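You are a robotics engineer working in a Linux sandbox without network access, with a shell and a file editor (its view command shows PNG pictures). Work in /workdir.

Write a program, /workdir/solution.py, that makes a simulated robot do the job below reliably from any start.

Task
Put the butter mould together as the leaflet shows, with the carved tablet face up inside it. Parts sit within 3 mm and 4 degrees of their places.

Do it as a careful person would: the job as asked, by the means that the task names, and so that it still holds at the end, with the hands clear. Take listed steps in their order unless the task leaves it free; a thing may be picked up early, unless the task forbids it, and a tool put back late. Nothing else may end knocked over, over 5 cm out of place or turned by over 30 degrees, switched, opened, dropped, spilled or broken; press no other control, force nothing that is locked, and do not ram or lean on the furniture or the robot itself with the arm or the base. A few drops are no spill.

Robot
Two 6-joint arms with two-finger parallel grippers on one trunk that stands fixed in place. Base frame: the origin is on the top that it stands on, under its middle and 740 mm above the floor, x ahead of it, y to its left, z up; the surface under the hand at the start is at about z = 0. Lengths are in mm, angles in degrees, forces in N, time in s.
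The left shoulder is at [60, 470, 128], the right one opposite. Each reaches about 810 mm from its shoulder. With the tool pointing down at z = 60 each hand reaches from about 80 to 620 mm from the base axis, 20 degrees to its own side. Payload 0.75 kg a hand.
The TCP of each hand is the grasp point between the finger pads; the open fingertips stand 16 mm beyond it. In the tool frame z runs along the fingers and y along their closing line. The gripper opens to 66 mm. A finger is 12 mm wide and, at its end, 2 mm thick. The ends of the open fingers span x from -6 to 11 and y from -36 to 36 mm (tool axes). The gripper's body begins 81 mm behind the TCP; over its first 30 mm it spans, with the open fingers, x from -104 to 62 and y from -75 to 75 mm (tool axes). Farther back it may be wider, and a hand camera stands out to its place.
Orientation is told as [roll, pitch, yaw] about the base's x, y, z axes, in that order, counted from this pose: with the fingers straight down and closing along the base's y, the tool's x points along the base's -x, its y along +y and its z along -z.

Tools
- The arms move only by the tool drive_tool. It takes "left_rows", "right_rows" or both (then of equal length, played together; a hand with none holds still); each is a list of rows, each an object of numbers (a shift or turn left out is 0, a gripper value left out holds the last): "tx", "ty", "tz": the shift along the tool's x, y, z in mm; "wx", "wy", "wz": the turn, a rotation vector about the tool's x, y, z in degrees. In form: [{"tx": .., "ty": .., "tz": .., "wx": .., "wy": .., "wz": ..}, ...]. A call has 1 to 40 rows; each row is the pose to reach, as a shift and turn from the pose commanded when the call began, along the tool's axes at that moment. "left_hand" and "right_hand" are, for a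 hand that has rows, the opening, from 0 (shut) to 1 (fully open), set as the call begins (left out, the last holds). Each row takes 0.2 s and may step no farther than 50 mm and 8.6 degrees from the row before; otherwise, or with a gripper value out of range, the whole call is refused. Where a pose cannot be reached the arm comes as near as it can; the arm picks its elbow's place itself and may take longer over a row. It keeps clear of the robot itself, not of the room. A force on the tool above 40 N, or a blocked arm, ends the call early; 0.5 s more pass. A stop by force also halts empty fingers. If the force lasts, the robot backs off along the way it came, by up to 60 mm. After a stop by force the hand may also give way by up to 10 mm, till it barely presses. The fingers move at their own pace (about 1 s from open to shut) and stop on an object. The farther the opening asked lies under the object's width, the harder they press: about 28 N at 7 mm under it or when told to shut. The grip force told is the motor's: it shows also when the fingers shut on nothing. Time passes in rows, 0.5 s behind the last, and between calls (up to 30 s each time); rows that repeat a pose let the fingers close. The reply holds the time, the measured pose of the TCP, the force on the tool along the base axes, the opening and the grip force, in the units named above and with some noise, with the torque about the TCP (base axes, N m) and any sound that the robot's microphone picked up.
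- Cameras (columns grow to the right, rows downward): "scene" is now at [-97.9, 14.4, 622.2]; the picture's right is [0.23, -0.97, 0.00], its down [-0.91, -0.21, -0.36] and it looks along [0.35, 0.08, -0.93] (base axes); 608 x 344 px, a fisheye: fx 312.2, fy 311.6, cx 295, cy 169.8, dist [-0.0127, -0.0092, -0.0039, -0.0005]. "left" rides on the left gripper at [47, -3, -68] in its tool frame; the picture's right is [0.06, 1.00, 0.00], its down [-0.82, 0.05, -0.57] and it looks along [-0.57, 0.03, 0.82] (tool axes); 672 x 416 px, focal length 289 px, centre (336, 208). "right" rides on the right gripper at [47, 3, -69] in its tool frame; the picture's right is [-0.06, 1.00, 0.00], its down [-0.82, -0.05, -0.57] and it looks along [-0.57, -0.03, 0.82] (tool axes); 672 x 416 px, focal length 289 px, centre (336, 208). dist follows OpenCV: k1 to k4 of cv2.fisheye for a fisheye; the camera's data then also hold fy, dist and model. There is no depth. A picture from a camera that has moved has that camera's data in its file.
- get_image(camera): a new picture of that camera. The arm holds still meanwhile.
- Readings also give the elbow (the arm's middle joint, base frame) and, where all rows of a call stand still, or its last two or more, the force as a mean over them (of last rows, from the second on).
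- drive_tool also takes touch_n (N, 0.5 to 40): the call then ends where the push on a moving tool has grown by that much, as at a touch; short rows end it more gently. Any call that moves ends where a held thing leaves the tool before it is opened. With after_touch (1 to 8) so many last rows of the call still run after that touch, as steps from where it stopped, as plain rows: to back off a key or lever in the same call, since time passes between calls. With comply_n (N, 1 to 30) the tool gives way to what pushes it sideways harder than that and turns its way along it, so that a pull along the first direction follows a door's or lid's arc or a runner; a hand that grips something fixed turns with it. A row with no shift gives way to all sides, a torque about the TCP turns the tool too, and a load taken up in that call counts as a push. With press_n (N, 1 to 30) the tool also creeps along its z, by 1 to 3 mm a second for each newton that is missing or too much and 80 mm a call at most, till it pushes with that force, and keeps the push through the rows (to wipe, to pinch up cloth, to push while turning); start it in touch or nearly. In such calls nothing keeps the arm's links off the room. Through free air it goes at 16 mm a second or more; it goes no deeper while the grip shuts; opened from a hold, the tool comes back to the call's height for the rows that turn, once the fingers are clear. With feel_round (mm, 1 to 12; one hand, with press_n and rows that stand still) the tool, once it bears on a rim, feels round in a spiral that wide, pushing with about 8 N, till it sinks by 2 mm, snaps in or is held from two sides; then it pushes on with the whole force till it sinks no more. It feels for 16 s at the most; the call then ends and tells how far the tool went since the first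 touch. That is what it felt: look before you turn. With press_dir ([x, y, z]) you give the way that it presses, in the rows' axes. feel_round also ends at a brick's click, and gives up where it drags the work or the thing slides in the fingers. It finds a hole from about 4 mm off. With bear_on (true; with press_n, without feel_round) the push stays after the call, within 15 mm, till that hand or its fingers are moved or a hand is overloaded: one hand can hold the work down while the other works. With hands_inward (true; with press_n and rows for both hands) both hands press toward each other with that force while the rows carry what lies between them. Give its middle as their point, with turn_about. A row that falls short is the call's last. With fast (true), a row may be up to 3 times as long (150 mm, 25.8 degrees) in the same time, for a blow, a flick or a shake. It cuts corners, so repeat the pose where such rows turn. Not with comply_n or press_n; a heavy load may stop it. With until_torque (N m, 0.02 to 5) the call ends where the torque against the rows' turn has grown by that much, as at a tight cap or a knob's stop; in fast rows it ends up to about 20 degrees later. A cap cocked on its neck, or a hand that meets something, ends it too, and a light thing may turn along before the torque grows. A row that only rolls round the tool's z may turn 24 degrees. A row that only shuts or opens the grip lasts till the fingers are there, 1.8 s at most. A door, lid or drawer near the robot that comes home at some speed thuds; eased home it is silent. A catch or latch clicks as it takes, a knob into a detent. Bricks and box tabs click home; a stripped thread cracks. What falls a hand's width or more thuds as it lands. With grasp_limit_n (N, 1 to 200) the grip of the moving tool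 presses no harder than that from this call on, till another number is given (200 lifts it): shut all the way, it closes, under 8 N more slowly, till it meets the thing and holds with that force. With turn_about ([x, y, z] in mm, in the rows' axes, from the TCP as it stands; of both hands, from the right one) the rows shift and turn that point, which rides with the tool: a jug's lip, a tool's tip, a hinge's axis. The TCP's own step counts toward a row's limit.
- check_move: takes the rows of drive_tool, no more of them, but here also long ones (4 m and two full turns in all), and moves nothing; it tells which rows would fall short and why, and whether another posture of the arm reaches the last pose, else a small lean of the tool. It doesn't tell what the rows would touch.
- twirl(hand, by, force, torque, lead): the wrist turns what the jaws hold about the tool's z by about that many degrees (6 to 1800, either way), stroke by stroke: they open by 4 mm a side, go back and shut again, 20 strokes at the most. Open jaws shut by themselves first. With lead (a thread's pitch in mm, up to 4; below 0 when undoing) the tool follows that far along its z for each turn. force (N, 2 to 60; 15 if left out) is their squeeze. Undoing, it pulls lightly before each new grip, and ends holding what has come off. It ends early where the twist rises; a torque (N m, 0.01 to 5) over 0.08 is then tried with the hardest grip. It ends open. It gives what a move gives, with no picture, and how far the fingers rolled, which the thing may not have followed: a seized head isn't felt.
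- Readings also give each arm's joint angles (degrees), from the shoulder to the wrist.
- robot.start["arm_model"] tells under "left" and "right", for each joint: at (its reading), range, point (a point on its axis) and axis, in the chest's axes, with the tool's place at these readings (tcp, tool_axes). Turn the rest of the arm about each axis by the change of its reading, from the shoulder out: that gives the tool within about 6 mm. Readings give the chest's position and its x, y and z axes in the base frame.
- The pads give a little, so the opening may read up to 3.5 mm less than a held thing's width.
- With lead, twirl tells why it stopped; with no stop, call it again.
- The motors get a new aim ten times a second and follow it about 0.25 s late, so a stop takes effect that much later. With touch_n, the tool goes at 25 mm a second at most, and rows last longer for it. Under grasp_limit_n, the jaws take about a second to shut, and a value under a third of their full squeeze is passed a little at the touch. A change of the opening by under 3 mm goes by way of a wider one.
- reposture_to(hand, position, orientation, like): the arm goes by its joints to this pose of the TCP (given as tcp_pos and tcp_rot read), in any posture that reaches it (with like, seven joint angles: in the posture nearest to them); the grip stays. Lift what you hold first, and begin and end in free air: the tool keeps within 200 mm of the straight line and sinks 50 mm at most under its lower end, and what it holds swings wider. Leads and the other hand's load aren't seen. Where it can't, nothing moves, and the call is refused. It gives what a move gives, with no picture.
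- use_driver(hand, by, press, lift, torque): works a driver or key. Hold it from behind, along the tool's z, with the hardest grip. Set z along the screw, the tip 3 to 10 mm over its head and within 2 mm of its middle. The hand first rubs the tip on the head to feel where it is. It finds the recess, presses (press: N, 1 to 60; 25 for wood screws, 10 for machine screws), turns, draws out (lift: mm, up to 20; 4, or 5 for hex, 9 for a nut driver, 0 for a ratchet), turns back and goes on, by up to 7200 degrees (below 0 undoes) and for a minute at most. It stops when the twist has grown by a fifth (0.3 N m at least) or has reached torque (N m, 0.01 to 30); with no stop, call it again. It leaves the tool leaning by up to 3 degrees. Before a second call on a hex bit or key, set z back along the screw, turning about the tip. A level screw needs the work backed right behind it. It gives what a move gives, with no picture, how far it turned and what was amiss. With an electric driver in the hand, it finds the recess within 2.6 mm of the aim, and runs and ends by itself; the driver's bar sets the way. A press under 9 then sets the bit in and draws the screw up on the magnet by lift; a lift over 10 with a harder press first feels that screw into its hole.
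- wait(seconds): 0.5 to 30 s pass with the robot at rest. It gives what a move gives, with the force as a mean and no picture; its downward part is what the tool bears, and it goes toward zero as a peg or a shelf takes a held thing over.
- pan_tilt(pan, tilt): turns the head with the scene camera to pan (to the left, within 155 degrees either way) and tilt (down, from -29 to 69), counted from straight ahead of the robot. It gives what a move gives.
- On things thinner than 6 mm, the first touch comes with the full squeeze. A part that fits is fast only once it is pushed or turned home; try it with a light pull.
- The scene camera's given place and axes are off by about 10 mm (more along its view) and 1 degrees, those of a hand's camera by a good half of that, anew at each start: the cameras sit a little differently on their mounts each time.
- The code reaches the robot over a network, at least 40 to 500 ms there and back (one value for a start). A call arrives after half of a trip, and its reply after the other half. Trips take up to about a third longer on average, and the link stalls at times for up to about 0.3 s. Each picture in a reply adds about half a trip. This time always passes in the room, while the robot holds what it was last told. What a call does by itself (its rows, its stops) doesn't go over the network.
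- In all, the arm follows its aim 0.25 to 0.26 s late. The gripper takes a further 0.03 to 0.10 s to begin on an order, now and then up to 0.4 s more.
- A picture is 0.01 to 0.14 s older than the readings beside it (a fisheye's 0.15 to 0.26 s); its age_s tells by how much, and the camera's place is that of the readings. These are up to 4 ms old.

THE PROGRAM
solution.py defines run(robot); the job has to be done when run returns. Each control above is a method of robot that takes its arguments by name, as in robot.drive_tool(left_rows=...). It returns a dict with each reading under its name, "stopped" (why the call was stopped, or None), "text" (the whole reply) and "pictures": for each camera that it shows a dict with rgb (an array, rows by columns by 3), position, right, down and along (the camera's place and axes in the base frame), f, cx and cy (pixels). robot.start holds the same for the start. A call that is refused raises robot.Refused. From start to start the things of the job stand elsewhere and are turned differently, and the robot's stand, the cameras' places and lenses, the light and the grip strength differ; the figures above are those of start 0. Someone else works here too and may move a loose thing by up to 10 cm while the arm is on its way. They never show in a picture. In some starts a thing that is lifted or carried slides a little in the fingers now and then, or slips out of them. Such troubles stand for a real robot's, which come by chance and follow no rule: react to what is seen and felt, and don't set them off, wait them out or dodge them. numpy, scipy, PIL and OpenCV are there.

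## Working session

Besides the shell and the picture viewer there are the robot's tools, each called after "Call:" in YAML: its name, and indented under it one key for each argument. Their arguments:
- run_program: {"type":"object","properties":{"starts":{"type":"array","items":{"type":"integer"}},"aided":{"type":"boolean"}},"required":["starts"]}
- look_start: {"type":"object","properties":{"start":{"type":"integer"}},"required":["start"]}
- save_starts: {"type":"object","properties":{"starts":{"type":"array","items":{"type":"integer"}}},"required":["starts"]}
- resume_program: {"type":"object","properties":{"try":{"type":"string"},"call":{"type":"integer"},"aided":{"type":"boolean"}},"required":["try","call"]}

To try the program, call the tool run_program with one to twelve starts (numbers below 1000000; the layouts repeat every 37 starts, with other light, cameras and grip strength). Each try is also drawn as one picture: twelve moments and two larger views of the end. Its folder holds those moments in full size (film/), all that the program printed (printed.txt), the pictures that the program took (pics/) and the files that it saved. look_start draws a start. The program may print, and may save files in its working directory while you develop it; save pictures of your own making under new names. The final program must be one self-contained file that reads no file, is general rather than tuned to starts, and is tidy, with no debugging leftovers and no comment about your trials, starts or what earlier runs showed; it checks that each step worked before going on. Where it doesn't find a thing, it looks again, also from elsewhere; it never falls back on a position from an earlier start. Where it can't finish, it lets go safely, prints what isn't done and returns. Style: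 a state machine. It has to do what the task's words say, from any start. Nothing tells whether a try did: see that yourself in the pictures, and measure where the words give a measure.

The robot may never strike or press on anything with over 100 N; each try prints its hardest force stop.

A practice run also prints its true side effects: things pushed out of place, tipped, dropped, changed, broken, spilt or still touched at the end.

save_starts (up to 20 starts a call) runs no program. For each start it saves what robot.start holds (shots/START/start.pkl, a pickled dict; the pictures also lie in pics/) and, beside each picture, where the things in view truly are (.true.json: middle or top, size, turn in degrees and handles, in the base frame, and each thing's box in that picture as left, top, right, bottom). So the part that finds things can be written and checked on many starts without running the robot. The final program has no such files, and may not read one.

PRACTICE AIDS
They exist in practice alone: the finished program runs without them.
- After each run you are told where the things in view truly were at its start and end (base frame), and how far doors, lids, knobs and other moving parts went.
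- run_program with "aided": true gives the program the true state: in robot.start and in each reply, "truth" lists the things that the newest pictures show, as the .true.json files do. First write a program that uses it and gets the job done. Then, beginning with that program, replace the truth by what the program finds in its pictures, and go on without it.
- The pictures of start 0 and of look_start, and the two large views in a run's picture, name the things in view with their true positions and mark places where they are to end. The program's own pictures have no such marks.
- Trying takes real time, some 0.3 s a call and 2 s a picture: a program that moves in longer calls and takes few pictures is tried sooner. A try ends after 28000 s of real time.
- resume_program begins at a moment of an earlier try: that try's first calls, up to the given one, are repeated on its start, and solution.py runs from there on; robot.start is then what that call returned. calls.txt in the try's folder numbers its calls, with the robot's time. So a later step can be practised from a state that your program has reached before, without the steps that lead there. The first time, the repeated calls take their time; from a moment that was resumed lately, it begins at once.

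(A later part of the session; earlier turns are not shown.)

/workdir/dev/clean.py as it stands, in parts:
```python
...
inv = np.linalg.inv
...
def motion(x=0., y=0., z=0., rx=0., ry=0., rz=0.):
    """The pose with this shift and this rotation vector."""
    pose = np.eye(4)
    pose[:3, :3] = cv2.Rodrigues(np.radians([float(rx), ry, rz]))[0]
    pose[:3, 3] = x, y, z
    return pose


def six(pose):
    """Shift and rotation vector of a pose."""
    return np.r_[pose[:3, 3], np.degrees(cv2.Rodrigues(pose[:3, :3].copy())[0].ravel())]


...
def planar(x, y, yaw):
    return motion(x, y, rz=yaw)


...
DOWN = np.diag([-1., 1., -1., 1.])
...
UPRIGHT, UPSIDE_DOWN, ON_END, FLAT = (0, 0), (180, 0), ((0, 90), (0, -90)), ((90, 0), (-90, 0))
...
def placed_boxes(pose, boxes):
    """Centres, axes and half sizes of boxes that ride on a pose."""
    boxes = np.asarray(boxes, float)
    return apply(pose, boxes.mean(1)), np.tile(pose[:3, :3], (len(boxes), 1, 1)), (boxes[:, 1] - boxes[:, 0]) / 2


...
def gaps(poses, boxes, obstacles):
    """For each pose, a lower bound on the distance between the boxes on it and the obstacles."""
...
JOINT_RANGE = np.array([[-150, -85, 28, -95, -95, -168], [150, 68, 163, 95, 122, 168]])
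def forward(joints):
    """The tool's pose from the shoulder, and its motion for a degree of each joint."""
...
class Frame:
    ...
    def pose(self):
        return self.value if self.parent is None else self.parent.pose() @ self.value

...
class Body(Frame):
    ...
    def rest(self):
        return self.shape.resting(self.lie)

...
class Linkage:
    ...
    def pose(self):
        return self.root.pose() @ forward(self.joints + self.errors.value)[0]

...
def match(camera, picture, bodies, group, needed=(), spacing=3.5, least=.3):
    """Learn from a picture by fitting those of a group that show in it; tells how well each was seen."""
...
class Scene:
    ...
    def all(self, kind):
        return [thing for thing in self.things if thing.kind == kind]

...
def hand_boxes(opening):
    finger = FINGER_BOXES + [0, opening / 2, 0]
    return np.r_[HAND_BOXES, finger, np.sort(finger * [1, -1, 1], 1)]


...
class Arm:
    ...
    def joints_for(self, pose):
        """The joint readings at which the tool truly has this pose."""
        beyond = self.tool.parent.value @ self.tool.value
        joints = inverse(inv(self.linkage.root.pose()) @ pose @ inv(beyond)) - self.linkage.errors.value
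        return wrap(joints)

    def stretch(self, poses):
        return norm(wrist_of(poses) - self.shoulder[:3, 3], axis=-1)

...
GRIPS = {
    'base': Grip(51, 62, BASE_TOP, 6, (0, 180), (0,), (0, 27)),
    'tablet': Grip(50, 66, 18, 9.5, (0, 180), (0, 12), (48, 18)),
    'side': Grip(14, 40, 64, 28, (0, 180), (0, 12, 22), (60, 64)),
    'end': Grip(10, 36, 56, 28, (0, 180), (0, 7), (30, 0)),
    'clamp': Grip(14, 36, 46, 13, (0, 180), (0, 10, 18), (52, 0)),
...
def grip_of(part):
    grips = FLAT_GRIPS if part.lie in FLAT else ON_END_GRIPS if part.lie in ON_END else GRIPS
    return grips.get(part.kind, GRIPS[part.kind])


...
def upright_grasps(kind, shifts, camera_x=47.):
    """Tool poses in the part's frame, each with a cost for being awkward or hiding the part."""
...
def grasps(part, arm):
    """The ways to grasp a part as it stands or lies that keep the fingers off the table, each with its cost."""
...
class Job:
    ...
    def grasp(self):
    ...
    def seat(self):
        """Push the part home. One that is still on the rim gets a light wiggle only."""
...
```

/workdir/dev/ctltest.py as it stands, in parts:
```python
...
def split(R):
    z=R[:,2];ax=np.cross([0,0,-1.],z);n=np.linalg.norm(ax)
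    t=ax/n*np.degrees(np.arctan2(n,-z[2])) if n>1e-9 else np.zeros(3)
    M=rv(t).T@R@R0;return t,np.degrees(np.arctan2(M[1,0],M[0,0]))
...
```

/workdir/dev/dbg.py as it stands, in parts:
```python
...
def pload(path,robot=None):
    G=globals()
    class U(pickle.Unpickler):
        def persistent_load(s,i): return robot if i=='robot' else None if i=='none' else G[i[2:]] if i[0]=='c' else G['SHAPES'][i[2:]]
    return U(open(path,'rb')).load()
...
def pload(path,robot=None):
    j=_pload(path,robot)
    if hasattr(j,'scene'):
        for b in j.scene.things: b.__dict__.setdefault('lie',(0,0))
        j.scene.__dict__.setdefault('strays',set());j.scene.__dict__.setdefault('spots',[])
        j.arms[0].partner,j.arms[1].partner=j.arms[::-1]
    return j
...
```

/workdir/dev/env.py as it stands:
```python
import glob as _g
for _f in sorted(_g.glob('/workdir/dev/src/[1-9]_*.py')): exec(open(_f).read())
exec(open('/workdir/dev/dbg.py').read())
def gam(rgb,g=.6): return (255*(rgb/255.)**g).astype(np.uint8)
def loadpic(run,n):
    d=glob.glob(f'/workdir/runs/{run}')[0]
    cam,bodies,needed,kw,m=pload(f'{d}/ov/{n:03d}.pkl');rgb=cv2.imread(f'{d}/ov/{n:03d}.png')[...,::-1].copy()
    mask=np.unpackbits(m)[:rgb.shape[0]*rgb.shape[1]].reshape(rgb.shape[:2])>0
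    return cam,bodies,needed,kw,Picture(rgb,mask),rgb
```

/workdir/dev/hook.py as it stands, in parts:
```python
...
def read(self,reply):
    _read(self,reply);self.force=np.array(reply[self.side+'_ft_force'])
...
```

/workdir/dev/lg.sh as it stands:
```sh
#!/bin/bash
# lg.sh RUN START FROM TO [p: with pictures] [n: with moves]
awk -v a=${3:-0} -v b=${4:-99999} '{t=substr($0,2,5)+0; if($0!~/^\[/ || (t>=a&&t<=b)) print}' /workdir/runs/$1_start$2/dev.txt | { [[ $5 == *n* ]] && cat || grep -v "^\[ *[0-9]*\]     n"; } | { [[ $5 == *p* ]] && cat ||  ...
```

View /workdir/pics/a.png

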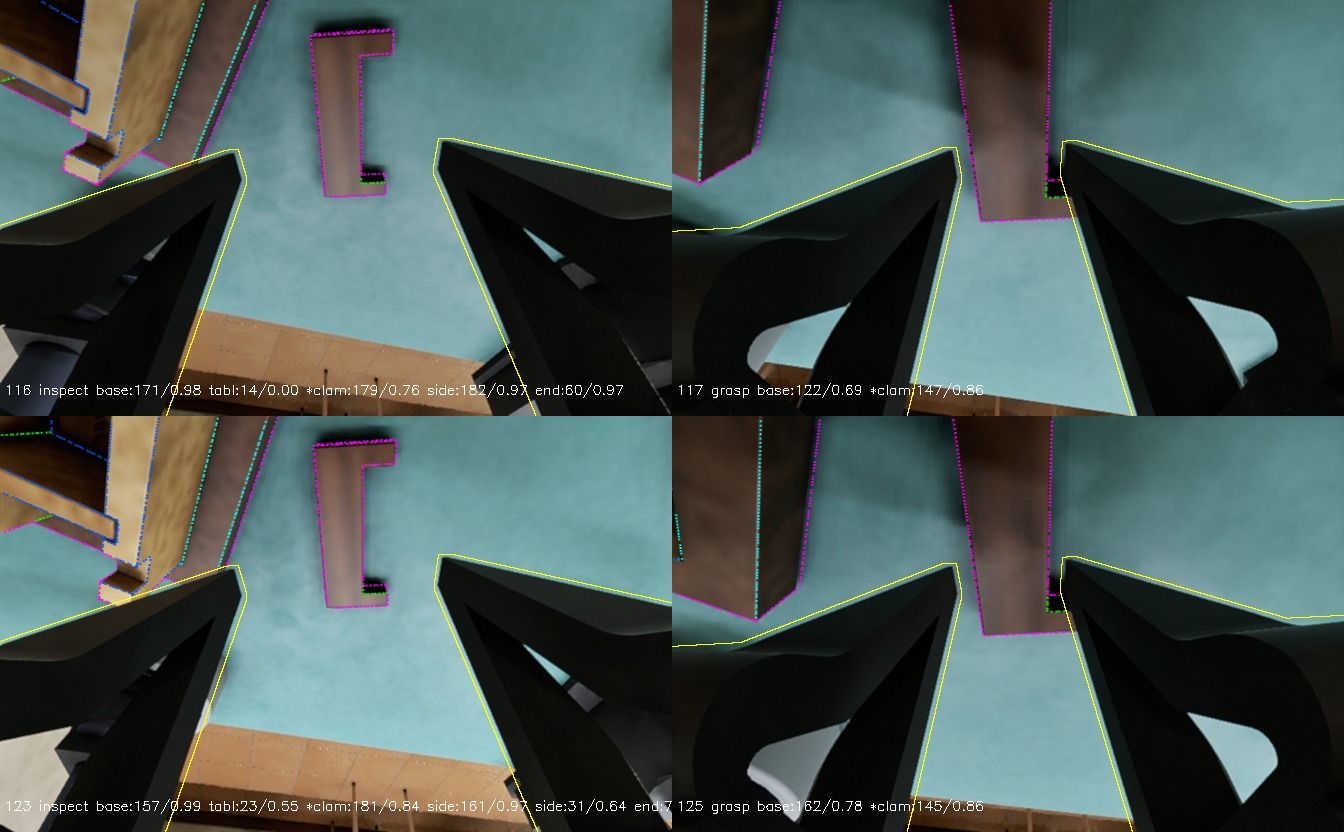

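```bash
cd /workdir; python3 - <<'E'
exec(open('/workdir/dev/env.py').read())
rec=pickle.load(open('runs/038_start124/rec.pkl','rb'))
print(type(rec),len(rec)); 
r=rec[458]; print(type(r), [type(x) for x in r] if not isinstance(r,dict) else r.keys())
E
sed -n 455,463p runs/038_start124/calls.txt | cut -c1-400; grep -n "def \|class " dev/hook.py | head -50
```

```text
<class 'list'> 370
455 927.7 s drive_tool
456 931.1 s drive_tool
457 931.3 s get_image
458 935.1 s drive_tool
459 943.7 s drive_tool
460 944.7 s drive_tool
461 945.6 s drive_tool
462 948.1 s drive_tool
463 954.5 s drive_tool
9:def dlog(*a): print(f"[{DEV['clock']:5.0f}]",*a,file=DEV['log'],flush=True)
10:class Spy:
11:    def __init__(s,robot): s._r=robot;s.start=robot.start;s.Refused=robot.Refused;s.calls=0
12:    def __getattr__(s,name):
13:        def call(**kw):
25:def _logged(f,head):
26:  def g(camera,picture,bodies,*rest,**kw):
42:def read(self,reply):
46:def play(self,commands,opening=None,push=None):
54:def _wrap(name):
56:    def g(self,*a):
71:def tmiss(job):
81:def view(self,enough):
86:def touch(self):
89:def run(robot):
104:def place(self,camera,picture,thing,poses,least):
112:def pooled(s,t):
115:def locate(self,box,obstacles):
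127:def take(self,part,grasp,width):Traceback (most recent call last):
  File "<stdin>", line 4, in <module>
IndexError: list index out of range
```

```bash
cd /workdir; sed -n 10,70p dev/hook.py | cut -c1-260
```

```text
class Spy:
    def __init__(s,robot): s._r=robot;s.start=robot.start;s.Refused=robot.Refused;s.calls=0
    def __getattr__(s,name):
        def call(**kw):
            s.calls+=1;r=getattr(s._r,name)(**kw)
            DEV['clock']=r.get('clock',DEV['clock']);DEV['call']=s.calls
            if r.get('truth'):DEV['truth']=r['truth']
            if r.get('stopped'):dlog('STOPPED',r['stopped'])
            if 'out of reach' in r.get('text',''):dlog('SHORT',name,[l for l in r['text'].split('\n') if 'out of reach' in l]);print(f"{DEV['clock']:.0f}s SHORT",DEV.get('state'))
            if name=='check_move':DEV['checks']=DEV.get('checks',0)+1;dlog('    n CHECK_MOVE',r['text'][:90])
            for w in('sound','heard','thud','click'):
                if w in r.get('text',''):dlog('TEXT',[l for l in r['text'].split('\n') if w in l]);break
            if name=='get_image':DEV['rgb']=r['pictures'][kw['camera']]['rgb']
            return r
        return call
def _logged(f,head):
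  def g(camera,picture,bodies,*rest,**kw):
    if head and (camera.fisheye is None and DEV.get('inobs') or kw.get('least')==0): return f(camera,picture,bodies,*rest,**kw)
    needed=() if head else rest[0]
    t=time.process_time();n=DEV['n']=DEV['n']+1;rgb=DEV['rgb']
    B=camera.belief;before={b:inv(camera.pose())@b.pose() for b in bodies}
    if DEV.get('keep',True):
        pdump((camera,bodies,needed,kw,np.packbits(picture.mask)),f'ov/{n:03d}.pkl');cv2.imwrite(f'ov/{n:03d}.png',rgb[...,::-1])
    DEV['inobs']=not head;s=f(camera,picture,bodies,*rest,**kw);DEV['inobs']=False
    txt=' '.join(f"{'*'*(b in needed)}{b.kind[:4] if ' ' not in b.kind else b.kind[0]+'h'}:{v.count}/{v.share:.2f}" for b,v in s.items() if v.count)
    mv=[six(inv(before[b])@inv(camera.pose())@b.pose()).round(1) for b in needed]
    dlog(f'  {"HEAD" if head else "pic"} {n} call {DEV["call"]} ({time.process_time()-t:.1f}s)',txt,*mv)
    cv2.imwrite(f'ov/{n:03d}.jpg',draw(camera,picture,bodies,rgb,text=f"{n} {DEV.get('state')} "+txt)[...,::-1],[1,92])
    return s
  return g
observe=_logged(observe,False);match=_logged(match,True)
_read=Arm.read
def read(self,reply):
    _read(self,reply);self.force=np.array(reply[self.side+'_ft_force'])
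Arm.read=read
_play=Arm.play
def play(self,commands,opening=None,push=None):
    q0=self.linkage.joints
    try:_play(self,commands,opening,push)
    finally:
        DEV['rec'].append(dict(side=self.side,state=DEV.get('state'),q0=q0,cmd=np.array(commands),aim=self.aim,q=self.linkage.joints,trend=self.trend.copy(),bias=self.bias.copy(),force=self.force,held=self.held and self.held.kind,width=self.opening,clock=DEV['
        j=DEV['job']
        if DEV.get('state') in('aim','enter','seat','lift_out') and self.held: dlog(f'    n{len(commands)} P{push} miss',j.miss().round(1),'F',self.force.round(),'dq',(self.aim-self.linkage.joints).round(2),'w',self.opening)
Arm.play=play
def _wrap(name):
    f=getattr(Job,name)
    def g(self,*a):
        DEV['state']=name;p=self.plan
        if name!='recover':pdump(self,f'st/{DEV["call"]}_{name}.pkl')
        dlog(name.upper(),f'call {DEV["call"]}',*([p.arm.side,p.part.kind,'w',p.arm.opening] if p and name not in('choose','survey','search','finish') else []),*([repr(a[1])] if name=='recover' else []))
        if name=='recover':print(f"{DEV['clock']:.0f}s",a[0].name,p and p.part.kind,str(a[1])[:70])
        if name=='lift_out':print(f"{DEV['clock']:.0f}s",'lift out',p.part.kind)
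        r=f(self,*a);p=self.plan
        if name in('choose','inspect') and p: dlog(f'  plan {p.arm.side} {p.part.kind} cost {p.cost:.1f} grasp',six(p.grasp@DOWN).round(),'at',p.part.pose()[:3,3].round(),'seat',six(p.seat).round())
        if name=='seat': dlog('  RESULT',p.part.kind,r.name,'looks',DEV['touch'],'true',tmiss(self),self.miss().round(1),'hand',six(p.part.value@p.grasp).round(1))
        if name=='aim': DEV['touch']=0;dlog('  AIMED',p.part.kind,self.corner,tmiss(self))
        if name=='carry' and p: dlog('  in hand',six(p.part.value@p.grasp).round(1),'errors',p.arm.linkage.errors.value.round(1))
        if name=='prepare': dlog('  mounts',*[a.camera.value[:3,3].round(1) for a in self.arms])
        return r
    setattr(Job,name,g)
for _n in [s.name.lower() for s in State if hasattr(Job,s.name.lower())]+['recover']:_wrap(_n)
```

```bash
cd /workdir; cat > dev/strad.py <<'E'
exec(open('/workdir/dev/env.py').read())
import re,os
for run in sys.argv[1:]:
  for d in sorted(glob.glob(f'/workdir/runs/{run}_start*')):
    if not os.path.exists(d+'/rec.pkl'): continue
    rec=pickle.load(open(d+'/rec.pkl','rb'))
    lines=open(d+'/dev.txt').read().split('\n')
    for i,l in enumerate(lines):
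        m=re.match(r'\[ *(\d+)\] GRASP call (\d+)',l)
        if not m: continue
        try: j=pload(f'{d}/st/{m[2]}_grasp.pkl')
        except Exception as e: continue
        p=j.plan
        if p.part.lie not in FLAT: continue
        nxt=next(x for x in lines[i+1:] if re.match(r'\[ *\d+\] (RECOVER|TAKE |OFFER|CARRY|SEAT)',x))
        t1=int(re.match(r'\[ *(\d+)',nxt)[1])
        rs=[r for r in rec if r['state']=='grasp' and int(m[1])<=r['clock']<=t1+1 and len(r['cmd'])>25]
        if not rs: continue
        r=rs[-1]
        A,Q=forward(r['aim'])[0],forward(r['q'])[0]
        e=six(inv(A)@Q)
        print(d[-12:],m[1],p.arm.side[0],p.part.kind,'gy',six(p.grasp@DOWN)[[0,2]].round(),'dz %.1f'%(Q-A)[2,3],'tool',e.round(1),'F',r['force'].round(),'dq',(r['aim']-r['q']).round(1),'OK' if 'TAKE' in nxt else nxt[-45:-2])
E
python3 dev/strad.py 038 035 2>&1 | cut -c1-230
```

```text
038_start123 550 l end gy [-0. 17.] dz -0.8 tool [-0.4 -0.4  0.8  0.  -0.1  0.1] F [ 1. -1.  1.] dq [ 0.  -0.1 -0.  -0.1  0.3 -0. ] [  573] OFFER call 308 left end w 59
038_start123 732 r end gy [25. 28.] dz -1.5 tool [-0.2  0.6  1.5  0.1 -0.2  0.4] F [-1.  0. 10.] dq [ 0.  -0.3  0.1  0.1  0.1 -0.5] [  756] OFFER call 385 right end w 55
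038_start124 922 r clamp gy [25. 32.] dz 4.0 tool [ 1.1 -2.7 -4.   0.2  0.4 -0.1] F [ 0. -3.  1.] dq [-0.2  0.3  0.5  0.3 -0.4 -0.3] le('the fingers did not get round the clamp
038_start124 988 r clamp gy [25. 32.] dz 3.4 tool [ 1.3 -2.6 -3.4  0.3  0.4  0.2] F [-1. -3.  1.] dq [-0.1  0.2  0.5  0.3 -0.3 -0.5] le('the fingers did not get round the clamp
038_start124 1052 r clamp gy [25. 32.] dz 3.9 tool [ 1.3 -3.1 -3.8  0.4  0.5  0.1] F [-0. -2.  1.] dq [-0.2  0.3  0.5  0.4 -0.2 -0.5] le('the fingers did not get round the clamp
038_start124 1176 r clamp gy [-25.  32.] dz 3.6 tool [ 1.  -3.5 -3.6  0.6  0.3 -0.1] F [-0. -2.  1.] dq [-0.1  0.3  0.5  0.3 -0.1 -0.1] le('the fingers did not get round the clamp
038_start124 1239 r clamp gy [25. 32.] dz 3.0 tool [-0.1 -2.8 -3.   0.6  0.4  0. ] F [ 0. -2.  1.] dq [-0.2  0.3  0.3  0.5  0.  -0.6] le('the fingers did not get round the clamp
038_start124 1299 r clamp gy [-19.  32.] dz 3.7 tool [ 3.2  2.3 -3.7 -0.6  0.4 -0.1] F [-0. -3.  0.] dq [-0.3  0.4  0.3 -0.5 -0.   0.1] le('the fingers did not get round the clamp
038_start126 434 r side gy [-3. 32.] dz 3.6 tool [ 0.2 -1.9 -3.6  0.4  0.3  0.1] F [-1. -3. -0.] dq [-0.2  0.3  0.3  0.3 -0.2 -0.4] ble('the fingers did not get round the side
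038_start126 497 r side gy [-3. 32.] dz 3.2 tool [-0.6 -3.4 -3.3  0.5  0.2  0.2] F [ 0. -4.  3.] dq [-0.2  0.1  0.6  0.2 -0.2 -0.6] ble('the fingers did not get round the side
038_start126 562 r side gy [-3. 32.] dz 2.7 tool [ 0.9 -0.8 -2.8  0.1  0.   0.4] F [-2. -6.  2.] dq [ 0.1  0.2  0.3  0.  -0.4 -0.4] [  586] OFFER call 258 right side w 64
038_start126 1013 r clamp gy [25. 32.] dz -1.0 tool [-0.  -0.4  0.9  0.3 -0.1  0. ] F [0. 0. 2.] dq [-0.  -0.  -0.2  0.1  0.5 -0.2] [ 1040] OFFER call 492 right clamp w 27
038_start126 1327 r clamp gy [-25.  32.] dz 2.4 tool [-3.9  0.3 -2.5  0.1 -0.6  0.1] F [-1. -3.  1.] dq [-0.1  0.   0.6 -0.   0.  -0.2] [ 1351] OFFER call 597 right clamp w 26
038_start127 555 l side gy [ 3. 32.] dz 1.5 tool [-1.2  2.  -1.5 -0.4 -0.4  0.1] F [-1.  4.  1.] dq [-0.   0.1  0.2  0.5  0.1 -0.5] [  581] OFFER call 262 left side w 63
038_start128 331 l side gy [ 3. 32.] dz 2.9 tool [ 0.7  2.6 -2.8 -0.3  0.6 -0.1] F [-1.  3.  2.] dq [ 0.2  0.1  0.5 -0.7 -0.3  0.7] ble('the fingers did not get round the side
038_start128 392 l side gy [-3. 32.] dz 2.6 tool [ 1.8  2.5 -2.6 -0.2  0.2 -0. ] F [-0.  4.  0.] dq [-0.2  0.   0.6 -0.3 -0.4  0. ] [  416] OFFER call 208 left side w 64
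038_start128 737 r side gy [-29.  32.] dz 2.8 tool [-0.2  1.8 -2.8 -0.3 -0.2 -0. ] F [ 0. -2.  1.] dq [-0.1  0.2  0.3  0.2 -0.3 -0.2] [  761] OFFER call 305 right side w 63
038_start129 457 l end gy [-25.  28.] dz 0.6 tool [ 0.5  0.9 -0.6 -0.2 -0.1 -0.1] F [ 4. -4. -1.] dq [-0.1  0.1 -0.1 -0.   0.2  0. ] [  480] OFFER call 237 left end w 55
038_start129 890 r clamp gy [23. 32.] dz 0.7 tool [-1.   1.3 -0.5  0.1 -0.4 -0. ] F [ 0. -0.  2.] dq [-0.3  0.1 -0.   0.2  0.3 -0.5] [  913] OFFER call 450 right clamp w 27
038_start132 675 l end gy [-19.  28.] dz 0.8 tool [-2.7  0.4 -0.8  0.3 -0.5  0.4] F [0. 0. 2.] dq [-0.5  0.1  0.1  0.1  0.3 -0.9] [  710] OFFER call 365 left end w 55
038_start139 373 l side gy [ 3. 32.] dz 2.5 tool [-1.9  0.8 -2.5  0.  -0.1  0.1] F [-0.  2.  1.] dq [-0.   0.   0.6  0.1 -0.5 -0.2] [  396] OFFER call 203 left side w 63
038_start139 658 l end gy [ 0. 17.] dz 1.9 tool [ 1.7  0.5 -1.9  0.1  0.4 -0.3] F [-3.  2.  1.] dq [ 0.1  0.1  0.3 -0.4 -0.2  0.5] [  686] OFFER call 339 left end w 60
038_start139 914 l clamp gy [-19.  32.] dz 2.0 tool [ 0.2  0.4 -2.  -0.2  0.1 -0. ] F [-1.  4.  0.] dq [ 0.   0.2  0.1 -0.1 -0.1  0.1] [  937] OFFER call 438 left clamp w 26
038_start139 1050 r clamp gy [19. 32.] dz 3.6 tool [-1.8 -0.8 -3.7  0.2 -0.4 -0.1] F [-1. -2.  1.] dq [-0.   0.4  0.3 -0.2 -0.2  0.2] le('the fingers did not get round the clamp
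038_start139 1112 r clamp gy [-25.  32.] dz 2.8 tool [ 1.6  1.6 -2.9 -0.2  0.4 -0. ] F [-1. -2.  2.] dq [ 0.   0.2  0.4 -0.2 -0.1  0.2] [ 1141] OFFER call 520 right clamp w 26
038_start151 887 l end gy [ 0. 17.] dz 3.8 tool [-2.4 -2.1 -3.7  0.2 -0.5  0.2] F [-2.  3. -0.] dq [-0.   0.2  0.5 -0.6 -0.4  0.1] uble('the fingers did not get round the end
038_start151 954 l end gy [ 0. 17.] dz 3.5 tool [-1.7 -1.2 -3.4  0.5 -0.4  0.3] F [-2.  3.  0.] dq [-0.   0.4  0.1 -0.4 -0.  -0.1] uble('the fingers did not get round the end
038_start151 1087 l end gy [-0. 17.] dz 3.4 tool [-2.1 -2.  -3.3  0.3 -0.7 -0.2] F [-2.  3.  1.] dq [ 0.1  0.2  0.4 -0.8 -0.3  0.7] uble('the fingers did not get round the end
038_start151 1155 l end gy [ 0. 17.] dz 2.6 tool [-3.8 -2.2 -2.3  0.1 -0.3 -0.4] F [-2.  3.  1.] dq [-0.3 -0.   0.6 -0.3 -0.4  0.2] [ 1184] OFFER call 486 left end w 59
038_start151 1284 r end gy [-0. 11.] dz 1.4 tool [-1.3  1.7 -1.5 -0.2 -0.   0.1] F [-1. -4. -0.] dq [ 0.1 -0.1  0.6 -0.1 -0.3  0. ] [ 1312] OFFER call 533 right end w 60
035_start122 579 r clamp gy [-25.  32.] dz 2.4 tool [ 2.1  2.2 -2.5 -0.1  0.6 -0.2] F [-2. -2.  0.] dq [ 0.2  0.   0.5 -0.6 -0.1  0.7] [  602] OFFER call 325 right clamp w 26
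035_start131 444 l end gy [-0. 17.] dz 0.4 tool [-1.  -1.2 -0.3  0.2 -0.2 -0. ] F [-2.  2.  0.] dq [-0.  -0.1  0.2 -0.2  0.1  0.1] [  466] OFFER call 259 left end w 60
035_start135 260 l side gy [ 3. 32.] dz 0.6 tool [-1.9  0.8 -0.7 -0.4 -0.5  0.1] F [0. 2. 1.] dq [ 0.1  0.1  0.1 -0.6  0.4  0.4] [  285] OFFER call 158 left side w 63
035_start136 735 r clamp gy [25. 32.] dz -3.5 tool [ 1.7 -0.9  3.5 -0.1  0.4  0.3] F [0. 1. 7.] dq [ 0.1 -0.3 -0.4 -0.4  0.3  0.1] [  760] OFFER call 361 right clamp w 27
035_start139 244 l side gy [-28.  32.] dz 2.9 tool [-3.3 -2.1 -2.3  0.4 -0.5 -0.5] F [-2.  2.  0.] dq [-0.3  0.2  0.3 -0.   0.   0.4] ble('the fingers did not get round the side
035_start139 296 l side gy [-28.  32.] dz 4.3 tool [-1.4 -1.2 -4.4  0.2 -0.6 -0.2] F [-4.  6. 12.] dq [-0.2  0.9 -0.1 -0.5 -0.   0.7] [  320] OFFER call 166 left side w 63
035_start149 845 r clamp gy [-25.  32.] dz 3.7 tool [-1.   2.7 -3.8 -0.4 -0.4  0.1] F [-0. -2.  1.] dq [-0.1  0.3  0.5  0.2 -0.3 -0.3] le('the fingers did not get round the clamp
035_start149 902 r clamp gy [25. 32.] dz 2.9 tool [-1.4  2.1 -3.  -0.3 -0.3  0.1] F [-0. -3.  1.] dq [-0.1  0.1  0.5  0.2 -0.2 -0.2] [  928] OFFER call 441 right clamp w 26
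035_start150 523 l end gy [-0. 17.] dz 2.7 tool [-1.4 -2.8 -2.7  0.3 -0.4  0. ] F [0. 0. 1.] dq [ 0.  -0.1  0.7 -0.4 -0.2  0.2] [  546] OFFER call 303 left end w 59
```

```bash
cd /workdir; W=200 dev/lg.sh 038 118 925 1060 p | cut -c1-200; python3 - <<'E'
exec(open('/workdir/dev/env.py').read())
rec=pickle.load(open('runs/038_start118/rec.pkl','rb'))
for r in rec:
    if r['state']=='grasp' and 950<r['clock']<1040:
        A,Q=forward(r['aim'])[0],forward(r['q'])[0]
        print(r['clock'],len(r['cmd']),'dz %.1f'%(Q-A)[2,3],r['force'].round())
E
```

```text
[ 927] RELEASE call 439 right end w 8.8
[ 932] CHECK call 442 right end w 35.9
[ 934] pic 95 call 444 (0.4s) base:331/0.82 sh:124/0.97 eh:153/0.94 tabl:24/0.95 side:15/0.31 side:186/0.97 *end:109/0.98 end:52/0.94 [-0.8 0. -0.4 -0.1 0. -0.5]
[ 934] SURVEY call 444
[ 940] HEAD 96 call 446 (0.3s) base:244/0.92 sh:362/0.94 eh:156/0.96 ramm:101/0.77 tabl:77/0.83 clam:83/0.88 clam:85/0.83 side:154/0.45 side:187/0.93 end:55/0.94 end:45/0.64
[ 940] CHOOSE call 446
[ 940] plan left end cost 3.9 grasp [ 5. -0. 44. 13. -0. 180.] at [363. 4. -0.] seat [54. 0. 27. 0. 0. 90.]
[ 940] INSPECT call 446 left end w 35.7
[ 946] pic 97 call 448 (0.4s) base:270/0.82 ramm:93/0.89 tabl:37/1.00 clam:63/0.83 clam:112/0.91 side:173/0.37 side:77/1.00 *end:80/0.89 [-0.5 0.7 -0.2 0.1 -0.1 -0.1]
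[ 946] PLACE end True merits [0.91 0.9 0.77 0.76] centre [364. 4. 28.] up [0. 0. 1.] (0, 0) true ([361.0, 6.0, 28.0], 180)
[ 946] pic 98 call 449 (0.3s) base:270/0.86 ramm:93/0.92 tabl:36/1.00 clam:63/0.82 clam:112/0.89 side:172/0.41 side:78/1.00 *end:80/0.85 [-0.6 -0.3 0.2 -0. 0.1 -0. ]
[ 950] pic 99 call 451 (0.3s) base:266/0.87 ramm:94/0.86 tabl:41/1.00 clam:63/0.83 clam:111/0.89 side:174/0.35 side:72/1.00 *end:79/0.87 [ 0.4 0.1 -0.4 -0. -0.1 0. ]
[ 950] plan left end cost 3.7 grasp [ 5. -0. 44. 13. -0. 180.] at [364. 4. -0.] seat [54. 0. 27. 0. 0. 90.]
[ 950] GRASP call 451 left end w 65.8
[ 958] pic 100 call 454 (0.6s) base:145/0.61 ramm:62/0.86 tabl:57/0.92 clam:43/0.78 clam:130/0.86 side:104/0.22 side:33/0.78 *end:133/0.93 [-0.3 0.4 -0.4 0. 0. 0.1]
[ 962] RECOVER call 455 left end w 35.8 Trouble('the fingers did not get round the end')
[ 962] RETREAT call 455 left end w 35.8
[ 967] SURVEY call 458
[ 972] HEAD 101 call 460 (0.2s) base:240/0.91 sh:362/0.94 eh:156/0.96 ramm:101/0.76 tabl:77/0.89 clam:83/0.88 clam:85/0.83 side:184/0.53 side:182/0.92 end:55/0.94 end:45/0.64
[ 972] CHOOSE call 460
[ 972] plan left end cost 3.8 grasp [ 5. -0. 44. 13. -0. 180.] at [364. 4. -0.] seat [54. 0. 27. 0. 0. 90.]
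[ 972] INSPECT call 460 left end w 35.8
[ 979] pic 102 call 462 (0.4s) base:277/0.88 ramm:93/0.86 tabl:40/1.00 clam:63/0.87 clam:113/0.91 side:174/0.37 side:70/0.98 *end:79/0.89 [-0. -0.1 -0.3 0. 0. 0. ]
[ 979] PLACE end True merits [0.91 0.9 0.77 0.75] centre [364. 4. 28.] up [0. 0. 1.] (0, 0) true ([361.0, 6.0, 28.0], 180)
[ 979] pic 103 call 463 (0.3s) base:279/0.91 ramm:93/0.86 tabl:37/1.00 clam:63/0.83 clam:113/0.89 side:170/0.35 side:71/1.00 *end:80/0.93 [-0.9 -0.6 0.7 -0. 0.2 0.2]
[ 983] pic 104 call 465 (0.3s) base:278/0.85 ramm:93/0.87 tabl:46/1.00 clam:63/0.81 clam:112/0.89 side:177/0.35 side:72/0.99 *end:80/0.84 [ 0.7 0.9 -0.7 0. -0.1 -0.1]
[ 983] plan left end cost 3.7 grasp [ 5. -0. 44. 13. -0. 180.] at [364. 4. -0.] seat [54. 0. 27. 0. 0. 90.]
[ 983] GRASP call 465 left end w 65.8
[ 990] pic 105 call 468 (0.7s) base:146/0.56 ramm:64/0.92 tabl:59/0.95 clam:45/0.76 clam:130/0.87 side:106/0.20 side:35/0.79 *end:136/0.95 [-0.1 0.4 -0.1 0. -0. -0. ]
[ 995] RECOVER call 469 left end w 36.1 Trouble('the fingers did not get round the end')
[ 995] RETREAT call 469 left end w 36.1
[ 1000] SURVEY call 472
[ 1005] HEAD 106 call 474 (0.2s) base:241/0.92 sh:362/0.94 eh:156/0.95 ramm:100/0.78 tabl:77/0.94 clam:83/0.90 clam:85/0.83 side:183/0.52 side:185/0.92 end:55/0.94 end:45/0.68
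[ 1005] CHOOSE call 474
[ 1005] plan left end cost 3.7 grasp [ 5. -0. 44. 13. -0. 180.] at [364. 4. -0.] seat [54. 0. 27. 0. 0. 90.]
[ 1005] INSPECT call 474 left end w 36.1
[ 1011] pic 107 call 476 (0.4s) base:283/0.87 ramm:93/0.86 tabl:38/1.00 clam:63/0.87 clam:113/0.83 side:173/0.35 side:72/0.98 *end:80/0.87 [-0.2 -0.1 -0.3 -0. 0. -0. ]
[ 1011] PLACE end True merits [0.88 0.88 0.75 0.76] centre [364. 4. 28.] up [0. 0. 1.] (0, 0) true ([361.0, 6.0, 28.0], 180)
[ 1011] pic 108 call 477 (0.3s) base:282/0.88 ramm:93/0.85 tabl:38/1.00 clam:63/0.87 clam:113/0.86 side:172/0.37 side:73/1.00 *end:80/0.85 [-0.3 -0.1 0.2 -0. 0.1 -0.1]
[ 1015] pic 109 call 479 (0.3s) base:271/0.77 ramm:94/0.88 tabl:37/1.00 clam:63/0.83 clam:113/0.90 side:168/0.38 side:63/0.96 *end:80/0.89 [ 0.2 0.2 -0.6 0. -0.1 0.1]
[ 1015] plan left end cost 3.7 grasp [ 5. -0. 44. 13. -0. 180.] at [364. 4. -0.] seat [54. 0. 27. 0. 0. 90.]
[ 1015] GRASP call 479 left end w 65.7
[ 1022] pic 110 call 482 (0.7s) base:145/0.58 ramm:67/0.89 tabl:59/0.92 clam:44/0.82 clam:127/0.88 side:103/0.19 side:35/0.79 *end:136/0.93 [0.2 0.4 0.1 0. 0.1 0. ]
[ 1030] TAKE left end miss [-0.2 1.1 -0.6 -0.2 -0. -0.1] w 8.8 F [ 1. -0. 6.]
[ 1032] CARRY call 486 left end w 8.8
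[ 1034] pic 111 call 488 (2.7s) *end:106/0.89 *base:98/0.97 tabl:79/1.00 clam:9/1.00 side:200/0.96 side:284/0.94 [-0.1 -0.3 0.7 -0.4 -0.7 -0.1] [ 0.6 -0.6 0.3 0.2 0. -0.9]
[ 1034] in hand [-0.6 -0. 0. -0.4 0.8 0.2] errors [-1.4 -0.1 -0. 3.3 -0.8 -2.2]
[ 1034] AIM call 488 left end w 8.8
[ 1042] pic 112 call 490 (0.7s) *end:105/0.92 *base:69/0.86 ramm:16/0.88 tabl:95/1.00 side:308/0.94 side:277/0.90 [0. 0. 0. 0. 0. 0.1] [-0.5 1.9 0.1 0. 0.1 1. ]
[ 1042] AIMED end (1, 1) [ 6. 2. 65.] tilt 168 err [-0.7 -0.4 -0.1]
[ 1042] ENTER call 490 left end w 8.8
[ 1058] pic 113 call 495 (0.9s) *end:72/0.91 *base:209/0.88 tabl:55/1.00 clam:35/0.93 side:316/0.88 side:103/0.93 [-1.3 -0.1 0.4 -0. 1.8 0.2] [ 0.7 0.8 0. -0.1 -0.1 0.5]
[ 1058] touch [ 1.2 0.2 18.5 -0. 1.9 -1. ] [19.5 19.5 17.5 17.5] true [ 3. 1. 19.] tilt 177 err [-1.3 -0.5 -0.5]
[ 1058] SEAT call 495 left end w 8.8
953.8 5 dz 6.3 [-0. -0.  2.]
957.6 14 dz 1.6 [ 1. -0.  1.]
962.4 14 dz 3.9 [-0. -1.  1.]
985.9 5 dz 5.8 [ 0. -0.  2.]
989.6 14 dz 2.4 [0. 0. 2.]
994.7 14 dz 3.7 [ 1. -1.  1.]
1018.5 5 dz 4.6 [ 1. -1.  2.]
1022.1 14 dz 1.8 [ 0. -0.  1.]
1027.1 14 dz 0.6 [-0.  1.  0.]
1028.7 2 dz 0.2 [ 1. -1.  4.]
1029.8 1 dz 0.1 [ 1. -0.  6.]
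1031.8 6 dz 1.4 [ 0. -1. -3.]
```

```bash
cd /workdir; W=200 dev/lg.sh 038 132 640 800 p | cut -c1-200 | head -50
```

```text
[ 647] pic 76 call 295 (0.2s) sh:310/0.88 eh:192/0.96
[ 650] pic 77 call 297 (0.1s) sh:342/0.90 eh:267/0.89
[ 652] pic 78 call 299 (0.1s) sh:312/0.88 eh:223/0.87
[ 652] LOCATE 34334 (array([257., 397., 5.]), array([ 0. , -1. , -0.01])) 2.3s
[ 652] PLACE end True merits [0.86 0.88 0.59 0.59] centre [257. 397. 5.] up [ 0. -1. 0.] (-90, 0) true ([257.0, 401.0, 5.0], 90)
[ 652] pic 79 call 300 (0.2s) sh:310/0.88 eh:222/0.85 *end:100/0.86 [ 0.1 0.1 1.3 0.1 -1.9 0.1]
[ 663] CHOOSE call 301
[ 663] plan left end cost 3.6 grasp [ 19. -13. 28. 0. -127. 127.] at [258. 424. 5.] seat [ 160. 120. 155. 0. 69. -166.]
[ 663] INSPECT call 324 left end w 66.1
[ 675] pic 80 call 327 (0.2s) sh:296/0.96 eh:172/0.97 *end:113/1.00 [-0.4 0.7 -0.2 -0.1 -0.2 0.1]
[ 675] PLACE end True merits [0.98 1. 0.6 0.61] centre [258. 396. 5.] up [ 0. -1. 0.] (-90, 0) true ([257.0, 401.0, 5.0], 90)
[ 675] pic 81 call 328 (0.2s) sh:297/0.98 eh:172/0.97 *end:108/1.00 [ 0.4 0. -0. 0. -0.1 -0.2]
[ 675] plan left end cost 4.1 grasp [-19. -13. 28. 90. 0. 0.] at [257. 368. 5.] seat [ 265. -80. 155. 0. 69. -166.]
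[ 675] GRASP call 346 left end w 66.1
[ 690] pic 82 call 350 (0.3s) sh:86/0.94 eh:198/0.85 *end:212/0.99 [-0.1 0.4 0.2 0.1 -0. -0.2]
[ 708] TAKE left end miss [-2.6 -8.7 -0.8 0.3 -0.5 0.4] w 55.4 F [ 0. -0. 4.]
[ 710] OFFER call 365 left end w 55.4
[ 710] pic 83 call 366 (0.6s) *end:203/0.87 sh:85/1.00 eh:117/0.84 [ 3.8 -0.4 1.6 -0.6 -3.1 0.1]
[ 721] pic 84 call 369 (0.6s) *end:199/0.80 base:26/1.00 clam:26/0.96 clam:107/0.90 [ 0.3 -0.2 0.1 0.2 -0.3 2. ]
[ 721] TAKE_OVER call 369 left end w 55.4
[ 721] RECOVER call 369 left end w 55.4 Trouble('the other hand cannot take the end')
[ 721] RETREAT call 369 left end w 55.4
[ 725] SURVEY call 370
[ 734] HEAD 85 call 373 (0.3s) base:229/0.87 sh:364/0.99 eh:186/0.96 ramm:110/1.00 tabl:21/0.65 clam:82/0.78 clam:89/0.98 side:148/0.76 side:128/0.90 end:40/0.79 end:64/0.67
[ 734] CHOOSE call 373
[ 734] pic 86 call 374 (0.7s) *end:202/0.90 eh:224/0.89 [ 0.2 0.5 -0. 0.3 -0.3 -1.4]
[ 734] RECOVER call 374 left end w 55.4 Trouble('there is no way to lift the end')
[ 734] SURVEY call 374
[ 734] HEAD 87 call 375 (0.2s) base:229/0.88 sh:364/0.99 eh:186/0.96 ramm:110/1.00 tabl:21/0.65 clam:82/0.81 clam:89/0.98 side:148/0.74 side:128/0.89 end:39/0.83 end:64/0.64
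[ 734] CHOOSE call 375
[ 734] pic 88 call 376 (0.6s) *end:201/0.91 eh:223/0.93 [ 0.1 0.2 -0.1 0.2 -0.1 -0.2]
[ 734] RECOVER call 376 left end w 55.4 Trouble('there is no way to lift the end')
[ 734] SURVEY call 376
[ 734] HEAD 89 call 377 (0.2s) base:229/0.88 sh:364/0.98 eh:186/0.96 ramm:110/1.00 tabl:18/0.59 clam:82/0.81 clam:89/0.98 side:148/0.74 side:128/0.90 end:39/0.83 end:64/0.58
[ 734] CHOOSE call 377
[ 734] pic 90 call 378 (0.6s) *end:201/0.90 eh:224/0.92 [ 0.1 0.1 -0. 0.2 -0.1 -0. ]
[ 734] RECOVER call 378 left end w 55.4 Trouble('there is no way to lift the end')
[ 734] SURVEY call 378
[ 734] HEAD 91 call 379 (0.3s) base:226/0.87 sh:364/0.98 eh:186/0.96 ramm:110/1.00 tabl:12/0.33 clam:82/0.81 clam:89/0.98 side:146/0.75 side:128/0.90 end:39/0.83 end:64/0.61
[ 734] CHOOSE call 379
[ 734] pic 92 call 380 (0.6s) *end:201/0.90 eh:224/0.90 [ 0. 0.1 -0. 0.1 -0. -0.1]
[ 734] RECOVER call 380 left end w 55.4 Trouble('there is no way to lift the end')
[ 734] SURVEY call 380
[ 734] HEAD 93 call 381 (0.4s) base:226/0.87 sh:364/0.99 eh:186/0.96 ramm:110/1.00 tabl:12/0.33 clam:82/0.80 clam:89/0.98 side:146/0.77 side:128/0.91 end:39/0.85 end:64/0.64
[ 734] CHOOSE call 381
[ 734] pic 94 call 382 (0.6s) *end:201/0.89 eh:219/0.92 [ 0. 0.1 -0. 0.1 -0. -0.2]
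[ 734] RECOVER call 382 left end w 55.4 Trouble('there is no way to lift the end')
[ 734] SURVEY call 382
[ 734] HEAD 95 call 383 (0.3s) base:226/0.87 sh:364/0.99 eh:186/0.96 ramm:110/1.00 tabl:12/0.33 clam:82/0.80 clam:89/0.98 side:146/0.75 side:128/0.90 end:39/0.85 end:64/0.62
[ 734] CHOOSE call 383
```

```bash
cd /workdir; python3 - <<'E'
exec(open('/workdir/dev/env.py').read())
j=pload('runs/038_start132/st/369_take_over.pkl')
p=j.plan; part=p.part; arm=p.arm.partner
def table(part,pose,other):
    reach = part.shape.bounds[1, 0] - 8
    oh=placed_boxes(other, hand_boxes(grip_of(part).width)); out=[]
    for grasp, cost in upright_grasps(part.kind, [s for s in (0, 11, 22, 33, 44, 55) if s < reach]):
        poses = [pose @ motion(z=back) @ grasp for back in (0, 20, 60)]
        gap = gaps(poses, hand_boxes(GRIPS[part.kind].opening), oh).min()
        ok=all(arm.stretch(q)<594 and (arm.joints_for(q)==np.clip(arm.joints_for(q),*JOINT_RANGE)).all() for q in poses)
        out.append((round(gap,1),ok,round(cost,1),six(grasp@DOWN).round()))
    return sorted(out,key=lambda o:-o[0])
print('actual',six(part.value@p.grasp).round(1))
for o in table(part,part.pose(),p.arm.pose())[:6]: print(o)
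print('planned')
for o in table(part,p.seat,p.seat@p.grasp)[:6]: print(o)
for kind in ('end','clamp','side'):
  q=j.scene.all(kind)[0]; q.parent=None
  for lie in (FLAT[0],ON_END[0]):
    q.lie=lie; q.value=planar(250,0,0)@q.rest()
    best={}
    for g,c in grasps(q,arm):
        t=table(q,q.pose(),q.pose()@g)
        best[tuple(six(g)[:3].round())+(round(c,1),)]=t[0][0]
    print(kind,lie,[(tuple(map(float,k)),float(v)) for k,v in sorted(best.items(),key=lambda kv:kv[0][3])][:22])
E
```

```text
actual [-0.3  0.6 -0.4  0.4  2.5 -3.3]
(np.float64(1.4), True, 2.9, array([ 20.,  -0.,  45.,  39.,  -0., 176.]))
(np.float64(-3.4), True, 1.8, array([ 20.,  -0.,  45.,  25.,  -0., 178.]))
(np.float64(-8.4), True, 2.2, array([  9.,  -0.,  45.,  39.,  -0., 176.]))
(np.float64(-8.9), True, 1.2, array([ 20.,  -0.,  44.,  13.,  -0., 180.]))
(np.float64(-11.1), True, 5.9, array([ 3.,  0., 43.,  0., 25.,  0.]))
(np.float64(-14.0), True, 1.0, array([ 19.,  -0.,  44.,   0.,  -0., 180.]))
planned
(np.float64(3.9), True, 2.9, array([ 20.,  -0.,  45.,  39.,  -0., 176.]))
(np.float64(-0.6), True, 1.8, array([ 20.,  -0.,  45.,  25.,  -0., 178.]))
(np.float64(-6.3), True, 1.2, array([ 20.,  -0.,  44.,  13.,  -0., 180.]))
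(np.float64(-7.0), True, 2.2, array([  9.,  -0.,  45.,  39.,  -0., 176.]))
(np.float64(-10.0), True, 5.9, array([ 3.,  0., 43.,  0., 25.,  0.]))
(np.float64(-11.6), True, 1.0, array([  9.,  -0.,  45.,  25.,  -0., 178.]))
end (90, 0) [((0.0, 13.0, 11.0, 0.0), 8.0), ((-0.0, 13.0, 17.0, 0.0), 13.2), ((0.0, 12.0, 10.0, 0.6), 17.5), ((0.0, 13.0, 13.0, 0.6), -2.7), ((-0.0, 12.0, 18.0, 0.6), 2.7), ((-0.0, 13.0, 15.0, 0.6), 15.1), ((25.0, 13.0, 28.0, 1.5), 7.5), ((19.0, 13.0, 28.0, 1.5), 3.9), ((-19.0, 13.0, 28.0, 1.5), 3.9), ((-25.0, 13.0, 28.0, 1.5), 7.5), ((26.0, 12.0, 28.0, 2.1), 9.6), ((23.0, 13.0, 28.0, 2.1), 1.9), ((18.0, 12.0, 28.0, 2.1), -2.7), ((21.0, 13.0, 28.0, 2.1), 6.0), ((-18.0, 12.0, 28.0, 2.1), -2.7), ((-21.0, 13.0, 28.0, 2.1), 6.0), ((-26.0, 12.0, 28.0, 2.1), 9.6), ((-23.0, 13.0, 28.0, 2.1), 1.9), ((0.0, 12.0, 8.0, 2.6), 19.6), ((-0.0, 13.0, 15.0, 2.6), -13.0), ((-0.0, 12.0, 20.0, 2.6), -14.1), ((0.0, 13.0, 13.0, 2.6), 17.7)]
end (0, 90) [((-34.0, 0.0, 17.0, 0.0), 27.4), ((-34.0, 0.0, 11.0, 0.0), 27.4), ((-33.0, 0.0, 18.0, 0.6), 26.0), ((-34.0, 0.0, 15.0, 0.6), 30.0), ((-33.0, 0.0, 10.0, 0.6), 30.0), ((-34.0, 0.0, 13.0, 0.6), 26.9), ((-32.0, 0.0, 19.0, 2.6), 23.1), ((-34.0, 0.0, 14.0, 2.6), 25.8), ((-32.0, 0.0, 9.0, 2.6), 32.2)]
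clamp (90, 0) [((25.0, 11.0, 32.0, 1.5), 25.3), ((19.0, 11.0, 32.0, 1.5), 24.1), ((-19.0, 11.0, 32.0, 1.5), 24.1), ((-25.0, 11.0, 32.0, 1.5), 25.3), ((26.0, 11.0, 32.0, 2.1), 29.3), ((23.0, 12.0, 32.0, 2.1), 16.8), ((18.0, 11.0, 32.0, 2.1), 14.4), ((21.0, 12.0, 32.0, 2.1), 25.9), ((-18.0, 11.0, 32.0, 2.1), 14.4), ((-21.0, 12.0, 32.0, 2.1), 25.9), ((-26.0, 11.0, 32.0, 2.1), 29.3), ((-23.0, 12.0, 32.0, 2.1), 16.8), ((28.0, 10.0, 32.0, 4.1), 32.7), ((22.0, 12.0, 32.0, 4.1), 26.7), ((16.0, 10.0, 32.0, 4.1), 4.5), ((-16.0, 10.0, 32.0, 4.1), 4.5), ((-22.0, 12.0, 32.0, 4.1), 5.1), ((-28.0, 10.0, 32.0, 4.1), 32.7)]
clamp (0, 90) [((-52.0, 0.0, 35.0, 0.0), 66.4), ((-52.0, 0.0, 29.0, 0.0), 66.4), ((-52.0, 0.0, 36.0, 0.6), 61.3), ((-53.0, 0.0, 34.0, 0.6), 70.0), ((-52.0, 0.0, 28.0, 0.6), 70.0), ((-53.0, 0.0, 30.0, 0.6), 61.3), ((-51.0, 0.0, 37.0, 2.6), 54.9), ((-53.0, 0.0, 32.0, 2.6), 54.9), ((-51.0, 0.0, 27.0, 2.6), 69.7)]
side (90, 0) [((3.0, 11.0, 32.0, 0.0), 18.5), ((-3.0, 11.0, 32.0, 0.0), 18.5), ((4.0, 11.0, 32.0, 0.6), 20.8), ((1.0, 12.0, 32.0, 0.6), 12.2), ((-4.0, 11.0, 32.0, 0.6), 20.8), ((-1.0, 12.0, 32.0, 0.6), 12.2), ((28.0, 11.0, 32.0, 1.9), 25.5), ((22.0, 11.0, 32.0, 1.9), 27.5), ((-22.0, 11.0, 32.0, 1.9), 27.5), ((-28.0, 11.0, 32.0, 1.9), 25.5), ((6.0, 10.0, 32.0, 2.6), 22.4), ((-0.0, 12.0, 32.0, 2.6), 14.1), ((-6.0, 10.0, 32.0, 2.6), 22.4), ((29.0, 11.0, 32.0, 2.6), 34.6), ((26.0, 12.0, 32.0, 2.6), 14.8), ((21.0, 11.0, 32.0, 2.6), 15.0), ((24.0, 12.0, 32.0, 2.6), 36.9), ((-21.0, 11.0, 32.0, 2.6), 15.0), ((-24.0, 12.0, 32.0, 2.6), 36.9), ((-29.0, 11.0, 32.0, 2.6), 34.6), ((-26.0, 12.0, 32.0, 2.6), 14.8), ((31.0, 10.0, 32.0, 4.5), 40.0)]
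side (0, 90) [((-88.0, 0.0, 35.0, 0.0), 109.7), ((-88.0, 0.0, 29.0, 0.0), 109.7), ((-88.0, 0.0, 36.0, 0.6), 100.9), ((-88.0, 0.0, 34.0, 0.6), 113.4), ((-88.0, 0.0, 28.0, 0.6), 113.4), ((-88.0, 0.0, 30.0, 0.6), 100.9), ((-87.0, 0.0, 36.0, 2.6), 92.1), ((-89.0, 0.0, 33.0, 2.6), 112.3), ((-87.0, 0.0, 28.0, 2.6), 112.3), ((-89.0, 0.0, 31.0, 2.6), 92.7)]
```

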